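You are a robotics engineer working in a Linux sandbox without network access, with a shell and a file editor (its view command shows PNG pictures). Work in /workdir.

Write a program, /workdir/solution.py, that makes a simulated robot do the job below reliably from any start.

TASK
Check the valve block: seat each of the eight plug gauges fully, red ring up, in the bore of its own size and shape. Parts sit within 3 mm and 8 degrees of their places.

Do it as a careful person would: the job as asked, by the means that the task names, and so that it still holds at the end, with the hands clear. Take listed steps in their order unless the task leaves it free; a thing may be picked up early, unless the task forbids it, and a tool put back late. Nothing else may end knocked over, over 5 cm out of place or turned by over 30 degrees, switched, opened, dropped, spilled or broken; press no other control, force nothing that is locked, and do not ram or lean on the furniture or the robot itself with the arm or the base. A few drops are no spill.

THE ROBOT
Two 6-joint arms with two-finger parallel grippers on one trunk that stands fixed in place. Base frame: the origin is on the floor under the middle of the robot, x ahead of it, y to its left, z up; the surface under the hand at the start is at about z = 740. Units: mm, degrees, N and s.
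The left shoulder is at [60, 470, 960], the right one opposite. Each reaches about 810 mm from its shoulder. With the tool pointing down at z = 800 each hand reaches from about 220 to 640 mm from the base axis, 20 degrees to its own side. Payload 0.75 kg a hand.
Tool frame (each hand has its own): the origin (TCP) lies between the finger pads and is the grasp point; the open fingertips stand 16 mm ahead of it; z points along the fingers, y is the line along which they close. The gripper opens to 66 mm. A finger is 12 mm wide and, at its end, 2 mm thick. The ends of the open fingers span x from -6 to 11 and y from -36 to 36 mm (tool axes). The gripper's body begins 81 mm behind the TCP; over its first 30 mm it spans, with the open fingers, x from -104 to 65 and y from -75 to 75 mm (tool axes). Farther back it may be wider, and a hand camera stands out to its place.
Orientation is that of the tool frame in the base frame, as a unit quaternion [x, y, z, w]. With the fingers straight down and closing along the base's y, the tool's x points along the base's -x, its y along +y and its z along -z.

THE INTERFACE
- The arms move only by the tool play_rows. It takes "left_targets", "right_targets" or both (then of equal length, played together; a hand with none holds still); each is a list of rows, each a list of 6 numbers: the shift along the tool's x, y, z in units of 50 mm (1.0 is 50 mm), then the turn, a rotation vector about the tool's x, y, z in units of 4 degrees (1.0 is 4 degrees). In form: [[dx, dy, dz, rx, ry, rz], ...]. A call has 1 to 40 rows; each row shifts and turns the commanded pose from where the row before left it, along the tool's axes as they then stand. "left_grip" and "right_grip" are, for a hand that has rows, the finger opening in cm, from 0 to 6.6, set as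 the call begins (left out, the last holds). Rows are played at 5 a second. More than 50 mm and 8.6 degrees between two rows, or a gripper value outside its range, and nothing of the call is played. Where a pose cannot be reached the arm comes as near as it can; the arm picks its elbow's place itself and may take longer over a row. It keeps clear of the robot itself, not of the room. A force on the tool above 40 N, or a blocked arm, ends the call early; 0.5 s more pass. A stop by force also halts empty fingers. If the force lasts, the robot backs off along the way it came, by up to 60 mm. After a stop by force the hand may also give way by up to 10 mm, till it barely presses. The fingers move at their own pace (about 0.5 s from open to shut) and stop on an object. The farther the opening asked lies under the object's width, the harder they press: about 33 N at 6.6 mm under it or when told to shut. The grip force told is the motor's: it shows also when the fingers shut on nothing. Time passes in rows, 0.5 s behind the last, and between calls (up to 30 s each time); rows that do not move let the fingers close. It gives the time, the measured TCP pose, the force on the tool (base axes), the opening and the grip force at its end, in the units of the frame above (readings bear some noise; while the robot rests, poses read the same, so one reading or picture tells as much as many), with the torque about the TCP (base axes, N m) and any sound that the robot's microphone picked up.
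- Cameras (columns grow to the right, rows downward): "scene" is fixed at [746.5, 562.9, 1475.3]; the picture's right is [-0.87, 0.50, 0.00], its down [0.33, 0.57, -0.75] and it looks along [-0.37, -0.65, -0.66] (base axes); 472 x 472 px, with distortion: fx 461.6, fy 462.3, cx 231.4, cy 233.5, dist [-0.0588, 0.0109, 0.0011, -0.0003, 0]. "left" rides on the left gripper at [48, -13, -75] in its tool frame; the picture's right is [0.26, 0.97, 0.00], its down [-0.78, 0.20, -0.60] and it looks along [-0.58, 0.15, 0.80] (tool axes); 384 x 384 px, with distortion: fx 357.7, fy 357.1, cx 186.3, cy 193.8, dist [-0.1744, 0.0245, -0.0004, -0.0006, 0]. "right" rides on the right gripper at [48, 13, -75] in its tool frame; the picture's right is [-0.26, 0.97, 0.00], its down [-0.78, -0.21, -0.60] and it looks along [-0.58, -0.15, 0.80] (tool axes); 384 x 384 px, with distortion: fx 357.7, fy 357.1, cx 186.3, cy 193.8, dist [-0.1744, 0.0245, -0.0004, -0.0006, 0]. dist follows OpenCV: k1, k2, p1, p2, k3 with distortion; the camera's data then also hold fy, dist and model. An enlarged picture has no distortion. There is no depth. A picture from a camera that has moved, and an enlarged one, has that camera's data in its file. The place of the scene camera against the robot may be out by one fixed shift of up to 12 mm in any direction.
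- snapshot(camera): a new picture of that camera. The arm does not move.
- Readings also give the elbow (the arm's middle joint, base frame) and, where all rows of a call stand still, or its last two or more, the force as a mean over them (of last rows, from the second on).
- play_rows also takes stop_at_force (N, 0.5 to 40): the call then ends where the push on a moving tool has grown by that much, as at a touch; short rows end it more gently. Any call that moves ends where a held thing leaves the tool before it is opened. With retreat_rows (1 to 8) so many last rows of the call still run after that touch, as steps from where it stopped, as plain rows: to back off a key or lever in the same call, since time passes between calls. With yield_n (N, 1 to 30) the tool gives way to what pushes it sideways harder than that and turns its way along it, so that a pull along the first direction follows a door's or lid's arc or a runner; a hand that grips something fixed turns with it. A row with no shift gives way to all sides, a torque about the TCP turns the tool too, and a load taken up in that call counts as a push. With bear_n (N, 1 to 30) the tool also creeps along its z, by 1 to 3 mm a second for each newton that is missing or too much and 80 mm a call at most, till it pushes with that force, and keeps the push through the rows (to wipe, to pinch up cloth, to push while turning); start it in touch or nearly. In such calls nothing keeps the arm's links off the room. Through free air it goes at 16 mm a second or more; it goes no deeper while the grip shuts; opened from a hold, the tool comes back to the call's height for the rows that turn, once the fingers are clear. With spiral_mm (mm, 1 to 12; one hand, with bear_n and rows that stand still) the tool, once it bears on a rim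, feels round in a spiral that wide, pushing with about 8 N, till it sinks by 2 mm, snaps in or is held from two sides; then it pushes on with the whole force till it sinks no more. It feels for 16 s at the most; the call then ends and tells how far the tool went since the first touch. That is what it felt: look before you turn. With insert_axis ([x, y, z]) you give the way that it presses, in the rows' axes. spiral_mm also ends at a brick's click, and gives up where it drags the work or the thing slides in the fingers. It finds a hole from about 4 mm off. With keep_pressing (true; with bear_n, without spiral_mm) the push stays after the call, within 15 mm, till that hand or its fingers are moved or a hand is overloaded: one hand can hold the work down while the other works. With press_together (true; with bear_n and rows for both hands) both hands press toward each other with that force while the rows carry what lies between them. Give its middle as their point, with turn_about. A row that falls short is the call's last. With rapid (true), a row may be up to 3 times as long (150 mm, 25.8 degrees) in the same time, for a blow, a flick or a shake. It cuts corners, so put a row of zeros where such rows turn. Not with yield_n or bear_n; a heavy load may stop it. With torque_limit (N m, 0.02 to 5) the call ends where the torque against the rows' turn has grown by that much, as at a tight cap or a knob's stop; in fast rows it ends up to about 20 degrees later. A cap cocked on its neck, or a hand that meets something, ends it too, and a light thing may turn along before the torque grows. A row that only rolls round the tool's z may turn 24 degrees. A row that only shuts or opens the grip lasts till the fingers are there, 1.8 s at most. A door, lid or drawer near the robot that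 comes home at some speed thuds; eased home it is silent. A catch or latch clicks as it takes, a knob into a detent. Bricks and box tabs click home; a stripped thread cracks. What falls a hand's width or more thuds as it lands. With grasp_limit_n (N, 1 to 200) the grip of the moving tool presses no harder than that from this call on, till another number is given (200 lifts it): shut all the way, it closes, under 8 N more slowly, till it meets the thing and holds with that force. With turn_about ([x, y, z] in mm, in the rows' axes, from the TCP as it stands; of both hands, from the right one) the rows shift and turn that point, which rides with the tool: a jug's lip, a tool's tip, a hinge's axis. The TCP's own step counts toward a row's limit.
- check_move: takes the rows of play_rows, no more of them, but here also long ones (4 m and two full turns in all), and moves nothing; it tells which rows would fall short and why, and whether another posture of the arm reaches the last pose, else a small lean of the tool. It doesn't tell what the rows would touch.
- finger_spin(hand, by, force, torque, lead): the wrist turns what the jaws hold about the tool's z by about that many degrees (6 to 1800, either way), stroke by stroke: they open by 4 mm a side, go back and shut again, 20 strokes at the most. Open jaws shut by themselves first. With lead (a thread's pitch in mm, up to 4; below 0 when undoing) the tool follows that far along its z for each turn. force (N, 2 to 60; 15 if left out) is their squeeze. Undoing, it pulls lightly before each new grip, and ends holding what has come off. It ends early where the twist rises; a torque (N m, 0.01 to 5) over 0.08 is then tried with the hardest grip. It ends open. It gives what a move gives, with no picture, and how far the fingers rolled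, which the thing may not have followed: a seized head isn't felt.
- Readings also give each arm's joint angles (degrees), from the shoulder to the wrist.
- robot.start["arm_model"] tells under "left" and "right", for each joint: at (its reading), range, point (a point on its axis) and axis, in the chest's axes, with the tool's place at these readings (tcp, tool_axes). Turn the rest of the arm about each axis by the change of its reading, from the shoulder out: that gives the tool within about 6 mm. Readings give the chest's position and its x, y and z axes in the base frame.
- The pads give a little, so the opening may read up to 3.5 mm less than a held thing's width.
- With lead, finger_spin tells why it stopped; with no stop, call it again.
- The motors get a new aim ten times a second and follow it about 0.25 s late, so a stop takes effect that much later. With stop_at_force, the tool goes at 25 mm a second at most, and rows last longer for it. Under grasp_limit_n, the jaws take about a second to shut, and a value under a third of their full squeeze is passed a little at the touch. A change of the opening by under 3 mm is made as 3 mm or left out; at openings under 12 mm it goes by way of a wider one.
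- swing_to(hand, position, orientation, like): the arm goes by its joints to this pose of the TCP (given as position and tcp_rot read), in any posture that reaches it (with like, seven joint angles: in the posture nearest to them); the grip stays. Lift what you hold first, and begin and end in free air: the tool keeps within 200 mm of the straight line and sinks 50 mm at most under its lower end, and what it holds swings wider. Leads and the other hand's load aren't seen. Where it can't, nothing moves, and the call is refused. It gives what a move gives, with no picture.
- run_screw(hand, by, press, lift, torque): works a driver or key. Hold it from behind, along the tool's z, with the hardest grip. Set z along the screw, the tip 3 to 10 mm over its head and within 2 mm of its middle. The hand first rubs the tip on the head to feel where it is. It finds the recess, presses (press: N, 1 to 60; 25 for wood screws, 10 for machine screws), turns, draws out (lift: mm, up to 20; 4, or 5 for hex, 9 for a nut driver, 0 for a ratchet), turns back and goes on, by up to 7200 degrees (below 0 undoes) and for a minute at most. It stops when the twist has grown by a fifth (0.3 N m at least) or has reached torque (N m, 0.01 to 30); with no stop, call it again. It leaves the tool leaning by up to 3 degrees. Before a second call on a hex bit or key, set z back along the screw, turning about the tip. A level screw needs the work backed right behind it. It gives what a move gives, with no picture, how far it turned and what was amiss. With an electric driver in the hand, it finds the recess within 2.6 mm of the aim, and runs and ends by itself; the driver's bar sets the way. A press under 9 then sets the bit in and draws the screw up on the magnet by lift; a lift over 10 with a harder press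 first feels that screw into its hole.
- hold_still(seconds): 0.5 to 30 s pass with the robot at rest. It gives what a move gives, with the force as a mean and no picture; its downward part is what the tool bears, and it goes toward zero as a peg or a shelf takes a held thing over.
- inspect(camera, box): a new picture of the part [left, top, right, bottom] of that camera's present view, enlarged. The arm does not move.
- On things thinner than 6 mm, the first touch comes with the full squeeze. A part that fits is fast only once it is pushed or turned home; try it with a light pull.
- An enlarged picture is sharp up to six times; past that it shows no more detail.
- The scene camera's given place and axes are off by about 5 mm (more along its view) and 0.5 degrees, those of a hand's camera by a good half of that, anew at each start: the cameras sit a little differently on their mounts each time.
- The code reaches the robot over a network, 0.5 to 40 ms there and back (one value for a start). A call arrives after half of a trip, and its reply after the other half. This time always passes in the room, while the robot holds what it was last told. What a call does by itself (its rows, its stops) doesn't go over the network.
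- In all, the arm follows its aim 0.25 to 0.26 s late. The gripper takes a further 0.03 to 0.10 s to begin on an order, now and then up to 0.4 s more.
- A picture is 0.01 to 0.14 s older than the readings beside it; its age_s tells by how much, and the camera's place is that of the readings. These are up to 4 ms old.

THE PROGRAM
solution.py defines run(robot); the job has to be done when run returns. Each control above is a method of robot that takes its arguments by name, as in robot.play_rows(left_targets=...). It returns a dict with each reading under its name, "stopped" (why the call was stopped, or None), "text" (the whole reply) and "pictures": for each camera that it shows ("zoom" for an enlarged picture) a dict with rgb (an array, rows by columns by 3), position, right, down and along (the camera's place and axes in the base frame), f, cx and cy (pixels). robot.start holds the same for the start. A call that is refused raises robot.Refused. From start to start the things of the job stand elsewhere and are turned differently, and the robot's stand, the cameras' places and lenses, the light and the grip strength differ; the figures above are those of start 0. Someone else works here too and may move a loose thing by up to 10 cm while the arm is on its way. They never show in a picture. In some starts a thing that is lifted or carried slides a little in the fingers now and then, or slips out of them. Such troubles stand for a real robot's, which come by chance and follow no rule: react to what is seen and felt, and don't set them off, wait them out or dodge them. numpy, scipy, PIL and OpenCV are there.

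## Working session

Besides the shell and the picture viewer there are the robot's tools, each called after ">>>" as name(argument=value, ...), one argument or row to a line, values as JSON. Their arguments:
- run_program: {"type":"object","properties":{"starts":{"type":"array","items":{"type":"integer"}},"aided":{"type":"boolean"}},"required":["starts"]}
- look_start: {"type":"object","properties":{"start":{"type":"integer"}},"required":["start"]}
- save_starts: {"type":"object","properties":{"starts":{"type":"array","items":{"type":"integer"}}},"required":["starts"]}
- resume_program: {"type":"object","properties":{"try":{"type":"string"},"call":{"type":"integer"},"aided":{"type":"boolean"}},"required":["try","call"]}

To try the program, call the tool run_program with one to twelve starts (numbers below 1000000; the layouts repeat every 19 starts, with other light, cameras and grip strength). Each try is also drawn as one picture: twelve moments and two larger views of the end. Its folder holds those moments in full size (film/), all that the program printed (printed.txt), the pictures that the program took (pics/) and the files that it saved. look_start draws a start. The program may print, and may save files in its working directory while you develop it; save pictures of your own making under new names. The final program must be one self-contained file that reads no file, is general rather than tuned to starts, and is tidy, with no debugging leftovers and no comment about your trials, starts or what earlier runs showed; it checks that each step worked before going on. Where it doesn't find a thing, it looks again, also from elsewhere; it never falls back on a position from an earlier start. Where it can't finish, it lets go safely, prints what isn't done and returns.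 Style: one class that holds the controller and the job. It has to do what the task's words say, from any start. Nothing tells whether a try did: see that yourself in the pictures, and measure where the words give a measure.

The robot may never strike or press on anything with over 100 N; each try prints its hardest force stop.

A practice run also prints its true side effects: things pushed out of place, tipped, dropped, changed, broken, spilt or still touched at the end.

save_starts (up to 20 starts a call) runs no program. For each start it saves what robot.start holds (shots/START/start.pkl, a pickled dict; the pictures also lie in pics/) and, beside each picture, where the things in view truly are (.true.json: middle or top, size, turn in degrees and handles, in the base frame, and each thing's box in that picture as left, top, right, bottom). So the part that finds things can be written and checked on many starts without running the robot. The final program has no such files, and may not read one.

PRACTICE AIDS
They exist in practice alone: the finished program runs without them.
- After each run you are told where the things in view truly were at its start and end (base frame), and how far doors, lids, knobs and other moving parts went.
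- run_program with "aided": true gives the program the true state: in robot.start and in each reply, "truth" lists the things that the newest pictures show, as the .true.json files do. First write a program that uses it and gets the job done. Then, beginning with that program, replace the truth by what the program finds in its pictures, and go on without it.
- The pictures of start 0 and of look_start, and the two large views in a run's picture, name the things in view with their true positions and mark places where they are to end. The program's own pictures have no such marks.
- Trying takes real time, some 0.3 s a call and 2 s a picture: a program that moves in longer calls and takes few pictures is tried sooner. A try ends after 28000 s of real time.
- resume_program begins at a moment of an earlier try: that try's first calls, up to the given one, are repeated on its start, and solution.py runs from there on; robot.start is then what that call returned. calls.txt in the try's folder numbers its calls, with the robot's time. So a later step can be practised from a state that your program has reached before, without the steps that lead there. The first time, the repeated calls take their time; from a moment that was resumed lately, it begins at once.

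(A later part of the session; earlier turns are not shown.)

```bash
cd /workdir; cat src/a_geom.py src/b_model.py src/f_survey.py
```

```text
"""Seats eight plug gauges, red ring up, in the bores of a valve block.

The scene camera maps the table. The hands' cameras tell the gauges apart by their ends and, by fitting edge models to
the block, the gauge and the fingers, measure how far the soft arms truly are from their readings. A gauge that can't
be seated as it was taken is stood on the table and taken again.
"""
from types import SimpleNamespace as Record

import cv2
import numpy as np
from scipy.optimize import linear_sum_assignment
from scipy.spatial.transform import Rotation

# Poses are 4 x 4 matrices; lengths are in mm and angles in degrees.
UP = np.array([0.0, 0.0, 1.0])


def frame(R=np.eye(3), p=(0, 0, 0)):
    T = np.eye(4)
    T[:3, :3], T[:3, 3] = R, p
    return T


def inv(T):
    return frame(T[:3, :3].T, -T[:3, :3].T @ T[:3, 3])


def apply(T, points):
    return np.asarray(points, float) @ T[:3, :3].T + T[:3, 3]


def exp(v):
    """The pose of a shift and a rotation vector."""
    return frame(cv2.Rodrigues(np.radians(np.array(v[3:], float)))[0], v[:3])


def log(T):
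    return np.r_[T[:3, 3], Rotation.from_matrix(T[:3, :3]).as_rotvec(degrees=True)]


def shift(x, y, z):
    return frame(p=(x, y, z))


def rz(angle):
    c, s = np.cos(np.radians(angle)), np.sin(np.radians(angle))
    return np.array([[c, -s, 0], [s, c, 0], [0, 0, 1]])


def ry(angle):
    c, s = np.cos(np.radians(angle)), np.sin(np.radians(angle))
    return np.array([[c, 0, s], [0, 1, 0], [-s, 0, c]])


def wrap(angle, period=360):
    return (angle + period / 2) % period - period / 2


def unit(v):
    return v / (np.linalg.norm(v, axis=-1, keepdims=True) + 1e-12)


def heading(v):
    return np.degrees(np.arctan2(v[1], v[0]))


def pointing(azimuth, lean):
    """Tool axes with the fingers down, leaning towards the azimuth; the camera is behind."""
    return rz(azimuth) @ ry(180 - lean)


# ---------------------------------------------------------------- shapes

STEEL, RED, GREEN, DARK = 0, 1, -1, 2
# Each gauge: the turn after which its section repeats (0: round), and its bore in the block's top.
BORES = {
    "triangle": (120, (23, 69, 40)), "half round": (360, (23, 23, 145)),
    "medium round": (0, (23, -23, 0)), "square": (90, (23, -69, -15)),
    "large round": (0, (-23, 69, 0)), "flat": (180, (-23, 23, -35)),
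    "small round": (0, (-23, -23, 0)), "hexagon": (60, (-23, -69, 20)),
}
RADIUS, LENGTH, BORE_DEPTH = 11.35, 82.0, 18.0
TABLE, BLOCK_TOP = 740.0, 766.0
WORK_MIDDLE, WORK_REACH = (480, 0), (370, 560)


def polygon(corners, inradius):
    turn = np.arange(corners) * 2 * np.pi / corners
    return np.c_[np.cos(turn), np.sin(turn)] * inradius / np.cos(np.pi / corners)


def rectangle(x0, x1, y0, y1):
    return np.array([[x1, y1], [x0, y1], [x0, y0], [x1, y0]], float)


def section(kind, grow=0.0):
    """The outline of a gauge's end, grown all round."""
    if kind == "flat":
        return rectangle(-10.5 - grow, 10.5 + grow, -4 - grow, 4 + grow)
    if kind == "half round":
        turn = np.linspace(-1, 1, 17) * (np.pi / 2 + np.arcsin(grow / (11 + grow)))
        return np.c_[np.cos(turn), np.sin(turn)] * (11 + grow) - [3, 0]
    corners, inradius = {"triangle": (3, 17 / 3), "square": (4, 7.5), "hexagon": (6, 8.5), "small round": (32, 5.5),
                         "medium round": (32, 8), "large round": (32, 10.5)}[kind]
    return polygon(corners, inradius + grow)


def box(x, y, low, high):
    return np.array([[a, b, c] for a in (-x, x) for b in (-y, y) for c in (low, high)], float)


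def level(outline, z):
    return np.c_[outline, np.full(len(outline), z)]


def along_edges(a, b, step):
    """Points spread along the edges from a to b, their directions and the edge of each."""
    count = np.maximum(1, np.round(np.linalg.norm(b - a, axis=1) / step)).astype(int)
    edge = np.repeat(np.arange(len(a)), count)
    part = np.concatenate([(np.arange(n) + 0.5) / n for n in count])
    return a[edge] + (b - a)[edge] * part[:, None], unit(b - a)[edge], edge


def solid(paint, *levels):
    """A convex body lofted through rising outlines, with its face planes and its edge points."""
    rings = np.array([level(*ring) for ring in levels])
    ahead = np.roll(rings, -1, 1)
    sides = unit(np.cross((ahead - rings)[:-1], rings[1:] - rings[:-1]))
    cap = np.tile(UP, (1, rings.shape[1], 1))
    bands = np.concatenate([-cap, sides, cap])
    a, b, face, other = (np.concatenate(pair).reshape(-1, 3) for pair in (
        (rings, rings[:-1]), (ahead, rings[1:]), (bands[:-1], sides), (bands[1:], np.roll(sides, 1, 1))))
    points, directions, edge = along_edges(a, b, 1.8)
    normals = np.vstack([sides.reshape(-1, 3), -UP, UP])
    offsets = (normals * np.vstack([rings[:-1].reshape(-1, 3), rings[0, 0], rings[-1, 0]])).sum(1)
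    middle = rings.mean((0, 1))
    return Record(paint=paint, normals=normals, offsets=offsets, points=points, directions=directions,
                  faces=np.stack([face[edge], other[edge]]), middle=middle,
                  radius=np.linalg.norm(rings - middle, axis=2).max())


def thinned(body, keep):
    """The body with only some of its edge points."""
    edges = {"points": body.points[keep], "directions": body.directions[keep], "faces": body.faces[:, keep]}
    return Record(**{**vars(body), **edges})


def gauge_solids(kind):
    """A gauge about its axis, from the tip of its long end up; with no kind, its ends only hide what is behind them."""
    neck, handle, name = polygon(32, 3.8), polygon(32, RADIUS), kind or "medium round"
    ends = [solid(STEEL, (section(name), 74), (section(name), LENGTH - 0.5), (section(name, -0.5), LENGTH)),
            solid(STEEL, (section(name, -0.8), 0), (section(name), 0.8), (section(name), 26))]
    return [solid(GREEN, (neck, 26), (handle, 30), (handle, 66)), solid(RED, (handle, 66), (handle, 71), (neck, 74)),
            *(end if kind else thinned(end, []) for end in ends)]


GAUGE = {kind: gauge_solids(kind) for kind in [None, *BORES]}


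def twist(kind, angle):
    """How far a fit may turn a gauge about its axis: by this angle, or not at all where the turn doesn't show."""
    return angle if kind and BORES[kind][0] else 0.01


def first_hit(bodies, rays):
    """Depth and paint of what each ray from the camera meets first among (solid, pose) pairs."""
    depth, paint = np.full(len(rays), np.inf), np.full(len(rays), STEEL)
    way = unit(rays)
    for body, pose in bodies:
        near = np.flatnonzero(np.linalg.norm(np.cross(way, apply(pose, body.middle)), axis=1) < body.radius)
        normals = body.normals @ pose[:3, :3].T
        slope = rays[near] @ normals.T
        reach = (body.offsets + normals @ pose[:3, 3]) / np.where(slope == 0, 1e-9, slope)
        enter, leave = np.where(slope < 0, reach, 0).max(1), np.where(slope < 0, np.inf, reach).min(1)
        hit = (enter < leave) & (enter < depth[near])
        depth[near[hit]], paint[near[hit]] = enter[hit], body.paint
    return depth, paint


def solid_edges(solids, pose):
    """Points and directions on the outlines and creases that face the camera."""
    eye, points, directions = inv(pose)[:3, 3], [], []
    for body in solids:
        front = ((eye - body.points) * body.faces).sum(2) > 0
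        sharp = (body.faces[0] * body.faces[1]).sum(1) < 0.9
        keep = (front[0] != front[1]) | (front[0] & sharp)
        points.append(body.points[keep])
        directions.append(body.directions[keep])
    return np.vstack(points), np.vstack(directions)


TIP_X = 3.5


def finger_solids(gap, length=70, paint=DARK):
    """The two wedge-shaped fingers in the tool's frame, from their tips back."""
    def cut(side, back):
        inner, outer = gap / 2 + 0.087 * back, gap / 2 + 1.9 + min(0.45 * back, 15 + 0.15 * back)
        return rectangle(TIP_X - 5 - 0.33 * back, TIP_X + 5 + 0.2 * back, *sorted([side * inner, side * outer])), 16 - back
    return [solid(paint, *[cut(side, back) for back in sorted({length, min(length, 50), 0}, reverse=True)]) for side in (1, -1)]


def block_solids():
    """The block about the middle of its top, and the chamfered mouths of its bores; they hide nothing."""
    block = solid(STEEL, (rectangle(-46, 46, -92, 92), -26), (rectangle(-46, 46, -92, 92), -0.8),
                  (rectangle(-45.2, 45.2, -91.2, 91.2), 0))
    parts = [thinned(block, np.s_[::3])]
    for kind, (_, (x, y, turn)) in BORES.items():
        wall, mouth = (section(kind, grow) @ rz(turn)[:2, :2].T + [x, y] for grow in (0.25, 1.25))
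        bore = solid(STEEL, (wall, -5), (wall, -1), (mouth, 0))
        bore.faces[bore.faces[..., 2] < 0.99] *= -1
        parts.append(thinned(bore, bore.points[:, 2] > -1.1))
    for part in parts:
        part.radius = 0
    return parts


def bore_pose(kind):
    """The mouth of a bore in the block's frame."""
    x, y, turn = BORES[kind][1]
    return frame(rz(turn), [x, y, 0])


BLOCK = block_solids()


    def measure_grip(self, arm, views=None):
        """Find how the gauge sits in the fingers."""
        pose, others = inv(arm.eye) @ arm.grip, self.bodies(arm, arm.held)
        views = views or [self.picture(arm, apply(pose, box(16, 16, 0, LENGTH)))]
        shape, turn = GAUGE[arm.held.kind], twist(arm.held.kind, 6)
        result = fit(views, shape, pose, others, [3, 3, 3, 3, 3, turn], (2.5, 1.5, 0.9, 0.6, 0.5))
        if result.share < 0.62:
            views = [self.picture(arm), *views]
            pivot = shift(TIP_X, 0, 9)
            for tilt in (0, -12, 12, -25, 25):
                start = match_colours(views[0], inv(arm.eye) @ pivot @ frame(ry(tilt)) @ inv(pivot) @ arm.grip, others, 15)
                start = fit(views, GAUGE[None], start, others, [8, 8, 8, 10, 10, 0.01], (4, 3, 2, 1.2)).pose
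                rival = fit(views, shape, start, others, [3, 3, 3, 3, 3, turn], (2, 1, 0.6, 0.5))
                result = max(result, rival, key=lambda result: result.share)
        if result.coloured < 0.35:
            raise RuntimeError("the gauge doesn't show between the fingers")
        arm.grip = arm.eye @ result.pose

    def filled(self):
        return [gauge.kind for gauge in self.gauges if gauge.seated]

    def place_block(self, pose, doubt):
        """Note a new pose of the block, and carry the seated gauges along."""
        for gauge in self.gauges:
            if gauge.seated:
                gauge.pose = pose @ inv(self.block.pose) @ gauge.pose
        self.block = Record(pose=pose, doubt=doubt)

    def look_at_block(self, arm, bore=None):
        """Set the arm's errors by the block, and measure the grip in the same pictures; a bore gets a closer look."""
        wide, pose = self.picture(arm), inv(self.camera(arm)) @ self.block.pose
        seen = visible_edges(*solid_edges(BLOCK, pose), pose, self.bodies(arm), 2).seen
        views, flat = [wide], seen[:, :2] / seen[:, 2:]
        for corner in rectangle(-0.57, 0.57, -0.57, 0.57):
            if (np.abs(flat / corner - 0.5) < 0.5).all(1).sum() > 12:
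                views.append(self.picture(arm, np.array([[*corner, 1], [0, 0, 1]]) * 100))
        if bore is not None:
            views.append(self.picture(arm, apply(pose @ bore, box(16, 16, 0, 15))))
        if arm.held:
            self.measure_grip(arm, views + [self.picture(arm, apply(inv(arm.eye) @ arm.grip, box(14, 14, 0, LENGTH)))])
        others = self.bodies(arm)
        reaches = (3, 2, 1.2, 0.7, 0.5, 0.4)
        result = fit(views, BLOCK, pose, others, [2, 2, 2, 0.6, 0.6, 0.6], reaches)
        if bore is None and (result.share < 0.65 or not arm.located):
            start = match_block(wide, pose, 40, (-6, -3, 0, 3, 6), (-14, 0, 14), self.filled())
            starts = [fit([wide], BLOCK, start, others, [20, 20, 20, 4, 4, 4], (5, 4, 3, 2)).pose]
            starts += [match_block(wide, pose, 12, [0], [0], self.filled())] + [pose @ shift(*step, 0) for step in polygon(6, 4)]
            result = max(result, *(fit(views, BLOCK, start, others, [3, 3, 3, 1, 1, 1], reaches) for start in starts),
                         key=lambda result: result.share)
        if bore is not None and result.count < 40:
            return
        moved = np.linalg.norm((inv(pose) @ result.pose)[:2, 3])
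        if result.share < 0.48 - 0.02 * len(self.filled()) or (arm.located and moved > 15):
            raise RuntimeError("the block isn't where it was")
        block = Record(pose=self.block.pose, doubt=self.block.doubt)
        self.learn(arm, block, result)
        self.place_block(block.pose, [0.2, 0.2, 0, 0, 0, 0.05])
        arm.located = True

    def view_block(self, arm, near, kind=None):
        """Go where the block shows well, most of all the bore of this kind, and look at it."""
        parts = [(part.points[part.points[:, 2] == 0][::4], 3.0 if name == kind else 1.0)
                 for part, name in zip(BLOCK, ["outline", *BORES]) if name not in self.filled()]
        points = apply(self.block.pose, np.vstack([points for points, _ in parts]))
        weights = np.concatenate([np.full(len(points), weight) for points, weight in parts])
        self.travel(arm, self.viewpoint(arm, points, weights, near))
        self.look_at_block(arm)

    def overlook(self, arm):
        """Take the open hand to where the whole block shows, from a somewhat different side after each setback."""
        middle = self.block.pose[:3, 3]
        near = frame(pointing(heading(middle - arm.shoulder) + 25 * wrap(self.setbacks, 3), 5), middle)
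        self.travel(arm, self.viewpoint(arm, apply(self.block.pose, box(60, 105, 0, 0)), np.ones(8), near), 66)

    def locate(self, arm):
        """Before an arm's first work, find its fingers before its camera, and the arm against the block."""
        if arm.located:
            return
        self.park(self.arms[arm.side < 0])
        self.overlook(arm)
        result = find_fingers(self.picture(arm), inv(arm.eye), arm.gap)
        if result.share > 0.3:
            arm.eye = inv(result.pose)
        self.look_at_block(arm)

    def rate_kinds(self, gauge, view, pose, others, weight):
        """Add what a view says about a standing gauge's kind and turn; gives the fit for each likely kind."""
        ends, fits = likely_ends(view, pose, others), {}
        likely = {*sorted(ends, key=lambda kind: -ends[kind][0])[:3], gauge.kind} - {None}
        for kind in likely:
            period, turn = BORES[kind][0], ends[kind][1]
            start = pose @ frame(rz(wrap(turn, period) if period else 0))
            fits[kind] = fit([view], GAUGE[kind], start, others, [3, 3, 3, 1, 1, twist(kind, 10)], (1.5, 1, 0.6, 0.5))
        worst = min(result.share for result in fits.values())
        for index, kind in enumerate(BORES):
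            gauge.votes[index] += weight * (ends[kind][0] + 2 * (fits[kind].share if kind in fits else worst))
            gauge.turns[kind] = heading((inv(pose) @ fits[kind].pose)[:3, 0]) if kind in fits else ends[kind][1]
        gauge.turns = {kind: heading(gauge.pose[:3, 0]) + turn for kind, turn in gauge.turns.items()}
        return fits

    def name_gauges(self):
        """Share out the kinds that are still wanted among the standing gauges, and turn each as its kind shows it."""
        standing = [gauge for gauge in self.gauges if not gauge.seated and gauge.pose is not None and gauge.turns]
        taken = [gauge.kind for gauge in self.gauges if gauge.seated or gauge.pose is None]
        wanted = [index for index, kind in enumerate(BORES) if kind not in taken]
        votes = np.array([gauge.votes[wanted] for gauge in standing]).reshape(len(standing), len(wanted))
        names = dict(zip(*linear_sum_assignment(votes, maximize=True)))
        for index, gauge in enumerate(standing):
            kind = list(BORES)[wanted[names[index]]] if index in names else None
            if kind and kind != gauge.kind:
                gauge.pose = frame(rz(gauge.turns[kind]), gauge.pose[:3, 3])
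            gauge.kind = kind

    def doubles(self, arm, pose, without=None):
        """Whether a gauge that a camera shows at this pose is another one that the map already has."""
        eye = self.camera(arm)[:3, 3]
        sight = unit(apply(pose, 48 * UP) - eye)
        known = [gauge.pose for gauge in self.gauges if gauge is not without and gauge.pose is not None]
        return any(other[:3, 2] @ pose[:3, 2] > 0.9 and np.linalg.norm(np.cross(sight, apply(other, 48 * UP) - eye)) < 19
                   for other in known)

    def look_at_gauge(self, arm, gauge, reach, naming=False):
        """Find a loose gauge with the hand's camera, within reach of where the map has it."""
        pose, others = inv(self.camera(arm)) @ gauge.pose, self.bodies(arm, gauge)
        seen = apply(pose, box(9, 9, 30, 71))
        if not naming and (np.abs(seen[:, :2]) < 0.55 * seen[:, 2:]).all(1).sum() < 4:
            return
        view = self.picture(arm, apply(pose, box(12 + reach, 12 + reach, 0, LENGTH)))
        turn = 1.5 if upright(gauge.pose) else 8
        start = match_colours(view, pose, others, reach)
        result = fit([view], GAUGE[None], start, others, [reach, reach, reach, turn, turn, 0.01], (3, 3, 2, 1, 0.6))
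        if result.coloured < 0.45 or (naming and self.doubles(arm, self.camera(arm) @ result.pose, gauge)):
            raise RuntimeError("a gauge isn't where it was")
        if naming and upright(gauge.pose):
            kind, fits = gauge.kind, self.rate_kinds(gauge, view, result.pose, others, 4)
            self.name_gauges()
            if gauge.kind == kind and kind:
                gauge.pose, result = frame(rz(gauge.turns[kind]), gauge.pose[:3, 3]), fits[kind]
            else:
                return
        elif gauge.kind:
            spread = [3, 3, 3, turn, turn, twist(gauge.kind, 5)]
            result = fit([view], GAUGE[gauge.kind], result.pose, others, spread, (1.5, 1, 0.6, 0.5))
        self.learn(arm, gauge, result)

    def sits(self, arm, gauge):
        """Whether a camera shows the gauge fully down in its bore."""
        pose = inv(self.camera(arm)) @ gauge.pose
        view = self.picture(arm, apply(pose, box(18, 18, BORE_DEPTH, LENGTH + 10)))
        spread = [0.7, 0.7, 5, 0.3, 0.3, twist(gauge.kind, 2)]
        result = fit([view], GAUGE[gauge.kind], pose, self.bodies(arm, gauge), spread, (3, 2, 1.2, 0.7))
        return result.coloured > 0.4 and (inv(pose) @ result.pose)[2, 3] < 3

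    # ------------------------------------------------------------ surveying

    def check_seated(self):
        """Drop from the map each seated gauge that neither the scene camera nor a closer look finds in its bore."""
        doubtful = [gauge for gauge in self.gauges if gauge.seated and not self.sits(None, gauge)]
        if doubtful and not self.holder():
            arm = min(self.arms, key=lambda arm: np.linalg.norm(arm.shoulder - self.block.pose[:3, 3]))
            self.overlook(arm)
            self.look_at_block(arm)
            for gauge in doubtful:
                gauge.seated = self.sits(arm, gauge)
            self.gauges = [gauge for gauge in self.gauges if gauge.seated]
            self.park(arm)

    def block_guesses(self, arm, wide):
        """Enlarged pictures and poses from which to fit the block: where the map has it, then wherever it seems to show."""
        camera, filled = self.camera(arm), self.filled()
        if self.block:
            pose = inv(camera) @ self.block.pose
            yield self.picture(arm, apply(pose, box(58, 104, -26, 0))), pose
        start = match_block(wide, inv(camera) @ shift(*WORK_MIDDLE, BLOCK_TOP), 300, range(0, 360, 4), [0], filled)
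        view = self.picture(arm, apply(start, box(66, 112, -26, 0)))
        pose = match_block(view, start, 9, [*range(-4, 5, 2), *range(176, 185, 2)], [0], filled)
        for step in [(0, 0), *polygon(6, 5), *polygon(10, 11)]:
            yield view, pose @ shift(*step, 0)

    def find_block(self, arm, wide):
        """Search a whole picture for the block, and measure it in an enlarged one; tells whether it is there."""
        camera = self.camera(arm)
        for view, pose in self.block_guesses(arm, wide):
            hiding = [(body, pose @ bore_pose(kind) @ shift(0, 0, -BORE_DEPTH)) for kind in self.filled() for body in GAUGE[kind]]
            hiding += [(body, inv(arm.eye)) for body in finger_solids(arm.gap)] if arm else []
            result = fit([view], BLOCK, pose, hiding, [10, 10, 10, 1, 1, 3], (4, 3, 2, 1.2, 0.8))
            if result.share > 0.36 and result.count > 120:
                break
        else:
            return False
        found = camera @ result.pose
        if not self.block and not arm:
            self.scene = shift(0, 0, BLOCK_TOP - found[2, 3]) @ self.scene
        found = frame(rz(heading(found[:3, 0])), [*found[:2, 3], BLOCK_TOP])
        change = log(inv(self.block.pose) @ found) if self.block else np.full(6, np.inf)
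        if np.linalg.norm(change[:3]) > 7 or abs(change[5]) > 3:
            self.place_block(found, [5, 5, 0, 0, 0, 2] if self.block else [0.2, 0.2, 0, 0, 0, 0.05])
        return True

    def find_gauges(self, arm, wide):
        """Take a closer look at each patch of green that no known gauge accounts for."""
        camera, tried = self.camera(arm), []
        while len(self.gauges) < len(BORES) and len(tried) < 12:
            patches = green_patches(wide, camera, stray_colours(wide, camera, self.bodies(arm), 8 if arm else 3))
            places = [place for place in patches if all(np.linalg.norm(place - other) > 15 for other in tried)]
            if not places:
                break
            view, others = self.picture(arm, apply(inv(camera), places[0] + box(40, 40, -25, 45))), self.bodies(arm)
            score, pose = guess_gauge(view, camera, stray_colours(view, camera, others, 1), (0, 25, 45, 70, 90))
            if score < 0.5 or not self.add_gauge(arm, pose):
                tried.append(places[0])
        if not arm:
            self.clutter = green_patches(wide, camera, stray_colours(wide, camera, self.bodies(arm), 9))

    def footing(self, eye, handle):
        """The foot of an upright gauge whose handle shows at this point: in a bore, on the block or on the table."""
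        def foot(height):
            return np.r_[(eye + (handle - eye) * (height + 50 - eye[2]) / (handle - eye)[2])[:2], height]

        def on_block(point):
            return (np.abs(apply(inv(self.block.pose), point)[:2]) < [46, 92]).all()

        feet = [foot(BLOCK_TOP - BORE_DEPTH)]
        if all(np.linalg.norm(self.seat_pose(kind)[:3, 3] - feet[0]) > 5 for kind in BORES):
            feet = [foot(height) for height in (TABLE, BLOCK_TOP) if on_block(foot(height)) == (height == BLOCK_TOP)]
        return min(feet or [foot(BLOCK_TOP - 9)], key=lambda point: abs(point[2] + 50 - handle[2]))

    def add_gauge(self, arm, pose):
        """Measure what looks like a gauge at about this pose, and enter it in the map if it is one."""
        camera, others = self.camera(arm), self.bodies(arm)
        view = self.picture(arm, apply(inv(camera) @ pose, box(25, 25, -8, LENGTH + 8)))
        turn = 2 if upright(pose) else 15
        result = fit([view], GAUGE[None], inv(camera) @ pose, others, [20, 20, 20, turn, turn, 0.01], (5, 4, 3, 2, 1, 0.7))
        pose = camera @ result.pose
        if result.coloured < 0.45 or self.doubles(arm, pose):
            return False
        gauge = Record(kind=None, pose=pose, doubt=[10, 10, 10, 8, 8, 0], seated=False, misses=0, votes=np.zeros(len(BORES)),
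                       turns={})
        if upright(pose):
            foot = self.footing(camera[:3, 3], apply(pose, 50 * UP))
            gauge.pose, gauge.doubt = frame(rz(heading(pose[:3, 0])), foot), [5, 5, 0 if foot[2] == TABLE else 8, 0, 0, 20]
            self.rate_kinds(gauge, view, result.pose, others, 1)
        self.gauges.append(gauge)
        return True

    def survey(self):
        """Map the block and the loose gauges with the scene camera, and with the hands' cameras where that misses any."""
        for arm in self.arms:
            self.park(arm)
        self.gauges = [gauge for gauge in self.gauges if gauge.seated or gauge.pose is None]
        wide = self.picture(None)
        found = self.find_block(None, wide)
        self.table = map_table(wide, self.scene, self.block.pose[:3, 3] if self.block else WORK_MIDDLE)
        if found:
            self.check_seated()
            self.find_gauges(None, wide)
        for arm, azimuth in ((arm, azimuth * arm.side) for arm in self.arms for azimuth in (60, 35, 10)):
            if (found and len(self.gauges) == len(BORES)) or self.holder():
                break
            if found:
                self.locate(arm)
            self.park(self.arms[arm.side < 0])
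            self.travel(arm, frame(pointing(azimuth, 0), arm.shoulder + rz(azimuth) @ [330, 0, 100]), 66)
            if found:
                self.find_gauges(arm, self.picture(arm))
            else:
                found = self.find_block(arm, self.picture(arm))
        if not found:
            raise RuntimeError("the block doesn't show")
        self.name_gauges()
        self.feet += [gauge.pose[:3, 3] for gauge in self.gauges if gauge.pose is not None and gauge.pose[2, 3] == TABLE]
        feet = np.vstack([*self.feet, apply(self.block.pose, box(46, 92, 0, 0))])
        self.spots = bare_spots(self.table, [WORK_MIDDLE[0] - 130, 0], feet) or self.spots

    def check_scene(self):
        """Make sure that no gauge shows anywhere else than the map has it."""
        wide = self.picture(None)
        for place in green_patches(wide, self.scene, stray_colours(wide, self.scene, self.bodies(None), 11)):
            if all(np.linalg.norm(place - other) > 20 for other in self.clutter):
                raise RuntimeError("something on the table has moved")
```

```bash
cd /workdir; cat src/e_ctl.py src/g_plan.py
```

```text
# ---------------------------------------------------------------- the job

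class GaugeJob:
    """Keeps a map of the block and the gauges, and of each arm's errors against it, and seats gauge after gauge.

    A step that did not work raises RuntimeError; the table is then surveyed anew and the job goes on from there.
    """

    def __init__(self, robot):
        self.robot, self.reading = robot, robot.start
        self.arms = [new_arm(name, robot.start) for name in ("left", "right")]
        self.scene = lens_pose(robot.start["pictures"]["scene"])
        self.block, self.table, self.setbacks = None, None, 0
        self.gauges, self.feet, self.spots, self.clutter = [], [], [], []
        self.take_reading(robot.start)
        for arm in self.arms:
            arm.aim = arm.q
            arm.eye = inv(forward(arm, arm.q)) @ lens_pose(robot.start["pictures"][arm.name])

    # ------------------------------------------------------------ moving

    def take_reading(self, reply):
        """Keep each arm's joint angles, sharpened by the finer reading of its position."""
        self.reading = reply
        for arm in self.arms:
            q = np.array(reply[arm.name + "_joint angles"])[JOINTS] * arm.signs
            place = forward(arm, q)[:3, 3]
            levers = np.array([forward(arm, q + 0.01 * step)[:3, 3] - place for step in np.eye(6)]).T / 0.01
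            miss = np.array(reply[arm.name + "_position"]) - place
            arm.q = q + levers.T @ np.linalg.solve(levers @ levers.T + np.eye(3), miss)
            arm.gap = reply[arm.name + "_finger_gap"]

    def take_move(self, arm, reply):
        """Take the readings after a move, and make sure that it ran through and that a held gauge is still there."""
        self.take_reading(reply)
        if reply["stopped"]:
            arm.aim = None
            raise RuntimeError(f"the {arm.name} arm was stopped: {reply['stopped']}")
        if arm.held and arm.gap < 4:
            self.let_go(arm, OPEN_GAP)
            raise RuntimeError("the gauge has left the fingers")

    def tool(self, arm):
        return true_pose(arm, arm.q, arm.errors)

    def play(self, arm, path, gap=None, free=True):
        """Lead the arm through joint readings, each motor's aim ahead by its joint's stiction.

        Where a joint has run freely, its reading at the end shows where its aim stands.
        """
        def astray():
            miss = log(inv(forward(arm, path[-1])) @ forward(arm, arm.q))
            return free and (np.linalg.norm(miss[:3]) > 11 or np.linalg.norm(miss[3:]) > 4)

        if arm.aim is None:
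            self.swing(arm, arm.q)
        begin, lead, aims = arm.q, arm.aim - arm.q, [arm.aim]
        for last, q in zip([begin, *path], path):
            limit = stiction(arm, q)
            lead = np.clip(np.clip(lead, -limit, limit) + 5 * (q - last), -limit, limit)
            aims.append(q + lead)
        if gap is None and min(abs(aim[4]) for aim in aims) < STRAIGHT:
            self.swing(arm, *aims[:0:-3][::-1])
        else:
            self.send_rows(arm, aims, gap)
            if astray():
                self.swing(arm, aims[-1])
        if astray():
            raise RuntimeError(f"the {arm.name} arm doesn't get where it should")
        arm.aim = aims[-1] + (arm.q - path[-1]) * (free & (np.abs(arm.q - begin) > 0.4))

    def send_rows(self, arm, aims, gap, squeeze=200):
        """Take the motors' aims from the first of these to the last without a halt."""
        commands, rows = [forward(arm, aim - droop(arm, aim)) for aim in aims], []
        for a, b in zip(commands, commands[1:]):
            way = log(inv(a) @ b)
            count = int(max(np.linalg.norm(way[:3]) / 45, np.linalg.norm(way[3:]) / 8)) + 1
            poses = [exp(way * part / count) for part in range(count + 1)]
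            rows += [(log(inv(c) @ d) / [50, 50, 50, 4, 4, 4]).tolist() for c, d in zip(poses, poses[1:])]
        rows.append([0.0] * 6)
        grip = {} if gap is None else {arm.name + "_grip": gap / 10, "grasp_limit_n": squeeze}
        for first in range(0, len(rows), 40):
            self.take_move(arm, self.robot.play_rows(**{arm.name + "_targets": rows[first:first + 40]}, **grip))

    def glide(self, arm, pose, step=20, free=True):
        """Go to a pose in a straight line."""
        start, path = self.tool(arm), [arm.q]
        way = log(inv(start) @ pose)
        steps = int(max(np.linalg.norm(way[:3]) / step, np.linalg.norm(way[3:]) / 4)) + 1
        roll = joints_for(arm, pose, arm.q[3])[3] if pose[2, 3] < start[2, 3] else arm.q[3]
        for part in np.arange(1, steps + 1) / steps:
            path.append(steadied(joints_for(arm, start @ exp(way * part), path[-1][3]), roll))
        self.play(arm, path[1:], free=free)

    def swing(self, arm, *aims):
        """Set the motors' aims one after the other, more exactly than rows do, and let the arm settle."""
        for aim in aims:
            offset = arm.trim - droop(arm, aim)
            q, like = np.clip(aim + offset, *arm.limits + [[0.1], [-0.1]]), np.zeros(7)
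            command, like[JOINTS], arm.aim = forward(arm, q), q * arm.signs, q - offset
            self.take_move(arm, self.robot.swing_to(hand=arm.name, position=command[:3, 3].tolist(), like=like.tolist(),
                                                    orientation=Rotation.from_matrix(command[:3, :3]).as_quat().tolist()))
        self.take_move(arm, self.robot.hold_still(seconds=0.5))

    def stroke(self, arm, pose):
        """Lift a little and come down on a pose with every joint's friction taken up from one side, which repeats closely.

        What the joints still miss goes into the trim for the next stroke.
        """
        top, goal = (joints_for(arm, shift(0, 0, height) @ pose, arm.q[3]) for height in (11, 0))
        way = np.where(goal - top > -0.03, 1, -1)
        lead = way * stiction(arm, goal)
        self.swing(arm, top - lead - 0.4 * way, top + lead, goal + lead)
        miss = np.clip(arm.q - goal, -0.8, 0.8)
        arm.aim, arm.trim = arm.aim + 0.4 * miss, arm.trim - 0.4 * miss

    def push(self, arm, depth):
        """Go on straight down from the end of a stroke."""
        self.swing(arm, arm.aim + joints_for(arm, shift(0, 0, -depth) @ self.tool(arm), arm.q[3]) - arm.q)

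    def set_gap(self, arm, gap):
        self.play(arm, [arm.q] * 5, gap, free=False)

    def lacking(self, arm, poses):
        """How much higher the tool has to be for the hand and its load to pass over everything."""
        points = np.vstack([*hand_points(arm.gap), *([apply(arm.grip, box(8, 8, 0, LENGTH))] if arm.held else [])])
        return CLEAR - (poses[..., 2, :3] @ points.T).min(-1) - poses[..., 2, 3]

    def above(self, arm, pose):
        return shift(0, 0, max(0, self.lacking(arm, pose))) @ pose

    def rise(self, arm):
        if self.lacking(arm, self.tool(arm)) > 8:
            self.glide(arm, self.above(arm, self.tool(arm)), 12)

    def travel(self, arm, pose, gap=None):
        """Go by the joints, over everything on the table, to above a pose."""
        self.rise(arm)
        if gap and abs(gap - arm.gap) > 3:
            self.set_gap(arm, gap)
        roll, pose = joints_for(arm, pose)[3], self.above(arm, pose)
        goal, way = steadied(joints_for(arm, pose, roll), roll), np.linalg.norm(pose[:3, 3] - self.tool(arm)[:3, 3])
        path = np.linspace(arm.q, goal, int(max(way / 28, np.abs(goal - arm.q).max() / 5)) + 2)[1:]
        for q in path[:-1]:
            passing = true_pose(arm, q, arm.errors)
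            q[1] -= np.degrees(max(0, self.lacking(arm, passing)) / np.linalg.norm(passing[:2, 3] - arm.shoulder[:2]))
        arm.parked = False
        self.play(arm, path)

    def park(self, arm):
        if not arm.parked:
            self.travel(arm, parking_pose(arm, self.scene[:3, 3]))
            arm.parked = True

    # ------------------------------------------------------------ looking

    def picture(self, arm, points=None):
        """An undistorted picture from a hand, or with no arm of the scene: whole, or enlarged round points before the camera."""
        camera = arm.name if arm else "scene"
        lens = self.robot.start["pictures"][camera]
        size = len(lens["rgb"])
        corner, side = np.zeros(2), size
        if points is not None:
            flat = points[:, :2] / np.maximum(points[:, 2:], 10)
            square = np.minimum((flat ** 2).sum(1, keepdims=True), 1.0)
            flat = flat * (1 + lens["dist"][0] * square + lens["dist"][1] * square ** 2)
            pixels = np.clip(flat * lens["f"] + [lens["cx"], lens["cy"]], 0, size)
            side = int(np.clip(np.ptp(pixels, axis=0).max(), size / 6, size))
            corner = np.clip((pixels.min(0) + pixels.max(0) - side) / 2, 0, size - side)
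        left, top = (int(value) for value in corner)
        return prepare(self.robot.inspect(camera=camera, box=[left, top, left + side, top + side])["pictures"]["zoom"])

    def camera(self, arm):
        return self.tool(arm) @ arm.eye if arm else self.scene

    def bodies(self, arm, without=None):
        """The known things that can hide others from a camera, posed before it."""
        world = inv(self.camera(arm))
        poses = [(gauge, gauge.pose) for gauge in self.gauges if gauge.pose is not None]
        poses += [(holder.held, self.tool(holder) @ holder.grip) for holder in self.arms if holder.held]
        found = [(body, world @ pose) for gauge, pose in poses if gauge is not without for body in GAUGE[gauge.kind]]
        return found + ([(body, inv(arm.eye)) for body in finger_solids(arm.gap)] if arm else [])

    def learn(self, arm, thing, result):
        """Share what a fit shows between the arm's errors, which drift as it moves, and the thing's own pose."""
        moved = np.linalg.norm(arm.q - arm.looked_from) if arm.looked_from is not None else 0
        doubt = np.diag(np.r_[[0.02 + 0.004 * moved] * 6, [0.15 + 0.01 * moved] * 3, thing.doubt]) ** 2
        doubt[:9, :9] += arm.doubt
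        back = inv(thing.pose) @ self.tool(arm)
        levers = [log(back @ inv(true_pose(arm, arm.q, arm.errors + 0.01 * step)) @ thing.pose) / 0.01 for step in np.eye(9)]
        change = np.c_[np.transpose(levers), np.eye(6)]
        noise = 2 * np.linalg.inv(result.information + 1e-4 * np.eye(6)) + np.diag([0.05, 0.05, 0.1, 0.2, 0.2, 0.1]) ** 2
        gain = doubt @ change.T @ np.linalg.inv(change @ doubt @ change.T + noise)
        errors, pose, step = arm.errors, thing.pose, np.zeros(15)
        for _ in range(3):
            step = gain @ (log(inv(thing.pose) @ self.camera(arm) @ result.pose) + change @ step)
            arm.errors, thing.pose = errors + step[:9], pose @ exp(step[9:])
        arm.doubt, arm.looked_from = (doubt - gain @ change @ doubt)[:9, :9], arm.q

    def viewpoint(self, arm, points, weights, near, without=None):
        """A pose clear above everything, close to the given one, from which the hand's camera sees most of the points."""
        azimuth, radial = heading(near[:3, 1]) - 90, heading(near[:3, 3] - arm.shoulder)
        levelled = [frame(axes, near[:3, 3]) for axes in (near[:3, :3], pointing(azimuth, 25), pointing(azimuth, 5),
                                                          pointing(radial, 25), pointing(radial, 5))]
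        poses = np.array([shift(*(rz(heading(pose[:3, 1]) - 90) @ [-back, side, self.lacking(arm, pose) + up])) @ pose
                          for pose in levelled for back in range(-50, 226, 25) for side in range(-60, 61, 30) for up in (0, 50)])
        cost = strain(arm, poses)[0] / 20 + np.linalg.norm(poses[:, :3, 3] - near[:3, 3], axis=1) / 1000
        cost += np.arccos(np.clip(((poses[:, :3, :3] * near[:3, :3]).sum((1, 2)) - 1) / 2, -1, 1)) / 2
        cameras = poses @ arm.eye
        rays = points - cameras[:, None, :3, 3]
        seen = rays @ cameras[:, :3, :3]
        shown = (np.abs(seen[..., :2]) < 0.5 * seen[..., 2:]).all(2)
        riding = [(body, inv(arm.eye)) for body in finger_solids(arm.gap if arm.held else OPEN_GAP)]
        riding += [(body, inv(arm.eye) @ arm.grip) for body in GAUGE[arm.held.kind]] if arm.held else []
        shown[shown] = np.isinf(first_hit(riding, seen[shown] / seen[shown][:, 2:])[0])
        sight = points[:, None] + rays[:, :, None] / rays[:, :, None, 2:] * np.linspace(8, 64, 8)[:, None]
        shown[shown] = room(sight[shown], self.posts(without)[3:]) > 0
        return poses[(shown @ weights / weights.sum() - cost).argmax()]

    # ------------------------------------------------------------ planning

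    def seat_pose(self, kind):
        return self.block.pose @ bore_pose(kind) @ shift(0, 0, -BORE_DEPTH)

    def posts(self, without):
        """The block and the other gauges as posts to keep clear of; a loose gauge gets a wider berth."""
        posts = [(*apply(self.block.pose, [0, y, RADIUS - 56]), 56) for y in (-52, 0, 52)]
        for gauge in self.gauges:
            if gauge is not without and gauge.pose is not None:
                for height in (70,) if upright(gauge.pose) else (12, 41, 70):
                    posts.append((*(apply(gauge.pose, height * UP) + 12 * UP), RADIUS + (0 if gauge.seated else 5)))
        return posts

    def pick_costs(self, arm, hands, pose, posts, gap=None):
        """For each grasp, the cost of putting the hand so to a gauge at this pose."""
        tools = pose @ hands
        slant = np.degrees(np.arccos(np.clip(-tools[..., 2, 2], -1, 1)))
        return effort(arm, tools, gap or opening(pose), posts, self.table) + excess(slant, 20, 20)

    def seat_costs(self, arm, gauge, hands, posts):
        """For each grasp, the cost of seating the gauge with it, and the gauge's turn in its bore."""
        seat, lean = self.seat_pose(gauge.kind), leaning(hands)
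        cost = effort(arm, seat @ hands, RELEASE_GAP, posts, self.table, apply(seat, BORE_DEPTH * UP))
        cost += excess(lean, 20, 6) + excess(-lean, 3, 6) + np.where(np.abs(lean) > 40, np.inf, 0)
        return best_turn(cost, BORES[gauge.kind][0])

    def stand_costs(self, arm, gauge, hands):
        """For each grasp, the cost of standing the gauge on a bare spot and seating it from there, and its pose there."""
        posts = self.posts(gauge)
        best, poses = np.full(hands.shape[:2], np.inf), np.zeros(hands.shape)
        seating = [self.seat_costs(other, gauge, STANDING_GRASPS, posts)[0] if gauge.kind else 0 for other in self.arms]
        for spot, tightness in self.spots:
            if room(spot[None, None], posts[3:])[0] < 30:
                continue
            picks = [self.pick_costs(other, STANDING_GRASPS, shift(*spot), posts) for other in self.arms]
            again = [min((np.roll(pick, -step, 1) + seat).min() for pick, seat in zip(picks, seating)) for step in range(72)]
            placing = effort(arm, shift(*spot) @ hands, OPEN_GAP, posts, self.table)
            cost, turns = best_turn(placing, 0, np.minimum(again, 40) + tightness)
            better = cost < best
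            best[better], poses[better] = cost[better], shift(*spot) @ turns[better]
        return best + DETOUR, poses

    def lay_pose(self, arm):
        """Where to lay the held gauge level on a bare spot, turned so that it can be stood up from there."""
        posts, hands, best = self.posts(arm.held), spun([inv(arm.grip)]), (np.inf, None)
        standing = [self.stand_costs(other, arm.held, LYING_GRASPS)[0] for other in self.arms]
        for spot, tightness in self.spots:
            for azimuth in range(0, 360, 45):
                pose = frame(rz(azimuth) @ ry(90), spot + RADIUS * UP) @ shift(0, 0, -LENGTH / 2)
                cost = effort(arm, pose @ hands, LYING_GAP, posts, self.table)[0] + 3 * tightness
                cost += excess(-room(apply(pose, box(0, 0, 0, LENGTH))[None], posts)[0], -30, 5)
                if cost.min() < best[0]:
                    again = min((self.pick_costs(other, LYING_GRASPS, pose, posts) + stand).min()
                                for other, stand in zip(self.arms, standing))
                    best = min(best, (cost.min() + min(again, 2 * RELAY), pose @ TURNS[cost.argmin()]), key=lambda pair: pair[0])
        return best[1]

    def rest_pose(self, arm):
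        """A tool pose that brings the held gauge down on a bare spot: upright if the grip allows, else with the fingers down."""
        down = frame(pointing(0, 0))
        down[2, 3] = -apply(down, np.vstack([apply(arm.grip, box(8, 8, 0, LENGTH)), hand_points(OPEN_GAP)[0]]))[:, 2].min()
        tools = np.array([shift(*spot) @ spun([inv(arm.grip), down]) for spot, _ in self.spots])
        cost = effort(arm, tools, OPEN_GAP, self.posts(arm.held), self.table) + [[0], [RELAY]]
        if not np.isfinite(cost).any():
            raise RuntimeError("no bare spot is within reach")
        return tools.reshape(-1, 4, 4)[cost.argmin()]

    def drag_step(self, arm, gauge, hand, gap):
        """The shift that takes a lying gauge over open table to where it is easiest to take; it varies after a setback."""
        ways, posts = level(polygon(16, 1), 0), self.posts(gauge)
        swept = apply(gauge.pose, np.outer([5, 41, 77], UP))[:, None, None] + ways * np.array([20, 35, 50, 65])[:, None, None]
        cost = -np.minimum(space_at(self.table, swept), 30).sum((0, 1)) / 6 - 3 * ways @ rz(140 * self.setbacks)[0]
        cost += 3 * np.clip(15 - room(swept.reshape(-1, len(ways), 3).swapaxes(0, 1), posts[3:]), 0, 30)
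        cost += 15 * (gap == DRAG_GAP) * (ways @ gauge.pose[:3, 2]) ** 2
        for index, there in enumerate(shift(*DRAG_WAY * way) @ gauge.pose for way in ways):
            again = min(self.pick_costs(other, LYING_GRASPS, there, posts).min() for other in self.arms)
            cost[index] += min(again, 50) + min(effort(arm, (there @ hand)[None], gap, posts[3:], self.table)[0], 80)
        return shift(*DRAG_WAY * ways[cost.argmin()])

    def drag_options(self, gauge):
        """For pinching and for straddling a lying gauge: the cost of each grasp with each arm, the grasps and the gap."""
        posts = self.posts(gauge)
        pinches = np.array([self.pick_costs(arm, PINCHES, gauge.pose, posts) for arm in self.arms])
        cradles = np.array([self.pick_costs(arm, CRADLES, gauge.pose, posts[3:], DRAG_GAP) for arm in self.arms])
        cradles += np.where(np.abs((gauge.pose @ CRADLES)[..., 2, 1]) < 0.35, 3, np.inf)
        return [(pinches, PINCHES, LYING_GAP), (cradles, CRADLES, DRAG_GAP)]

    def plan(self, gauge):
        """The cost of each grasp of a loose gauge with each arm, the grasps, and how urgent the gauge is.

        It is urgent if it or its bore will be much harder to get at once the other bores are filled.
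        """
        hands, posts = STANDING_GRASPS if upright(gauge.pose) else LYING_GRASPS, self.posts(gauge)
        crowded = [(*apply(self.seat_pose(kind), LENGTH * UP), RADIUS) for kind in BORES if kind != gauge.kind]
        picks, late = (np.array([self.pick_costs(arm, hands, gauge.pose, around) for arm in self.arms])
                       for around in (posts, posts[:3] + crowded))
        cost = picks + (np.inf if upright(gauge.pose) else RELAY)
        urgency = max(0, min(late.min(), 40) - min(picks.min(), 40)) + 2 * (not upright(gauge.pose))
        if gauge.kind:
            now, later = (np.array([self.seat_costs(arm, gauge, hands, around)[0] for arm in self.arms])
                          for around in (posts, crowded))
            cost = picks + now
            urgency += min((picks + later).min(), later.min() + DETOUR, 99) - min(cost.min(), now.min() + DETOUR, 99)
        if cost.min() > DETOUR + 2:
            cost = np.minimum(cost, picks + [self.stand_costs(arm, gauge, hands)[0] for arm in self.arms])
        return cost, hands, urgency

    def choose(self):
        """The next step with its arm, gauge, grasp and gap; a lying gauge that is hard to take where it is gets dragged."""
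        choices = []
        for gauge in (gauge for gauge in self.gauges if not gauge.seated):
            (cost, hands, urgency), step, gap = self.plan(gauge), self.pick, opening(gauge.pose)
            tries = sum(np.linalg.norm(tool[:3, 3] - apply(gauge.pose, 41 * UP)) < 52 for arm in self.arms for tool in arm.failed)
            if not upright(gauge.pose) and (tries % 2 or cost.min() > RELAY + 8):
                drag = min(self.drag_options(gauge), key=lambda option: option[0].min() + 10 * tries * (option[2] != DRAG_GAP))
                if drag[0].min() < (np.inf if tries % 2 else cost.min() - RELAY - 6):
                    (cost, hands, gap), step, urgency = drag, self.drag, urgency - 3
            if np.isfinite(cost.min()) and tries < 10:
                side, lean, turn = np.unravel_index(cost.argmin(), cost.shape)
                arm, hand = self.arms[side], hands[lean, turn]
                alone, hemmed = (effort(arm, (gauge.pose @ hand)[None], gap, posts, self.table)[0]
                                 for posts in ([], self.posts(gauge)[3:]))
                choices.append((0.05 * cost.min() + hemmed - alone - urgency + tries, step, arm, gauge, hand, gap))
        return min(choices, key=lambda choice: choice[0])[1:] if choices else None
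```

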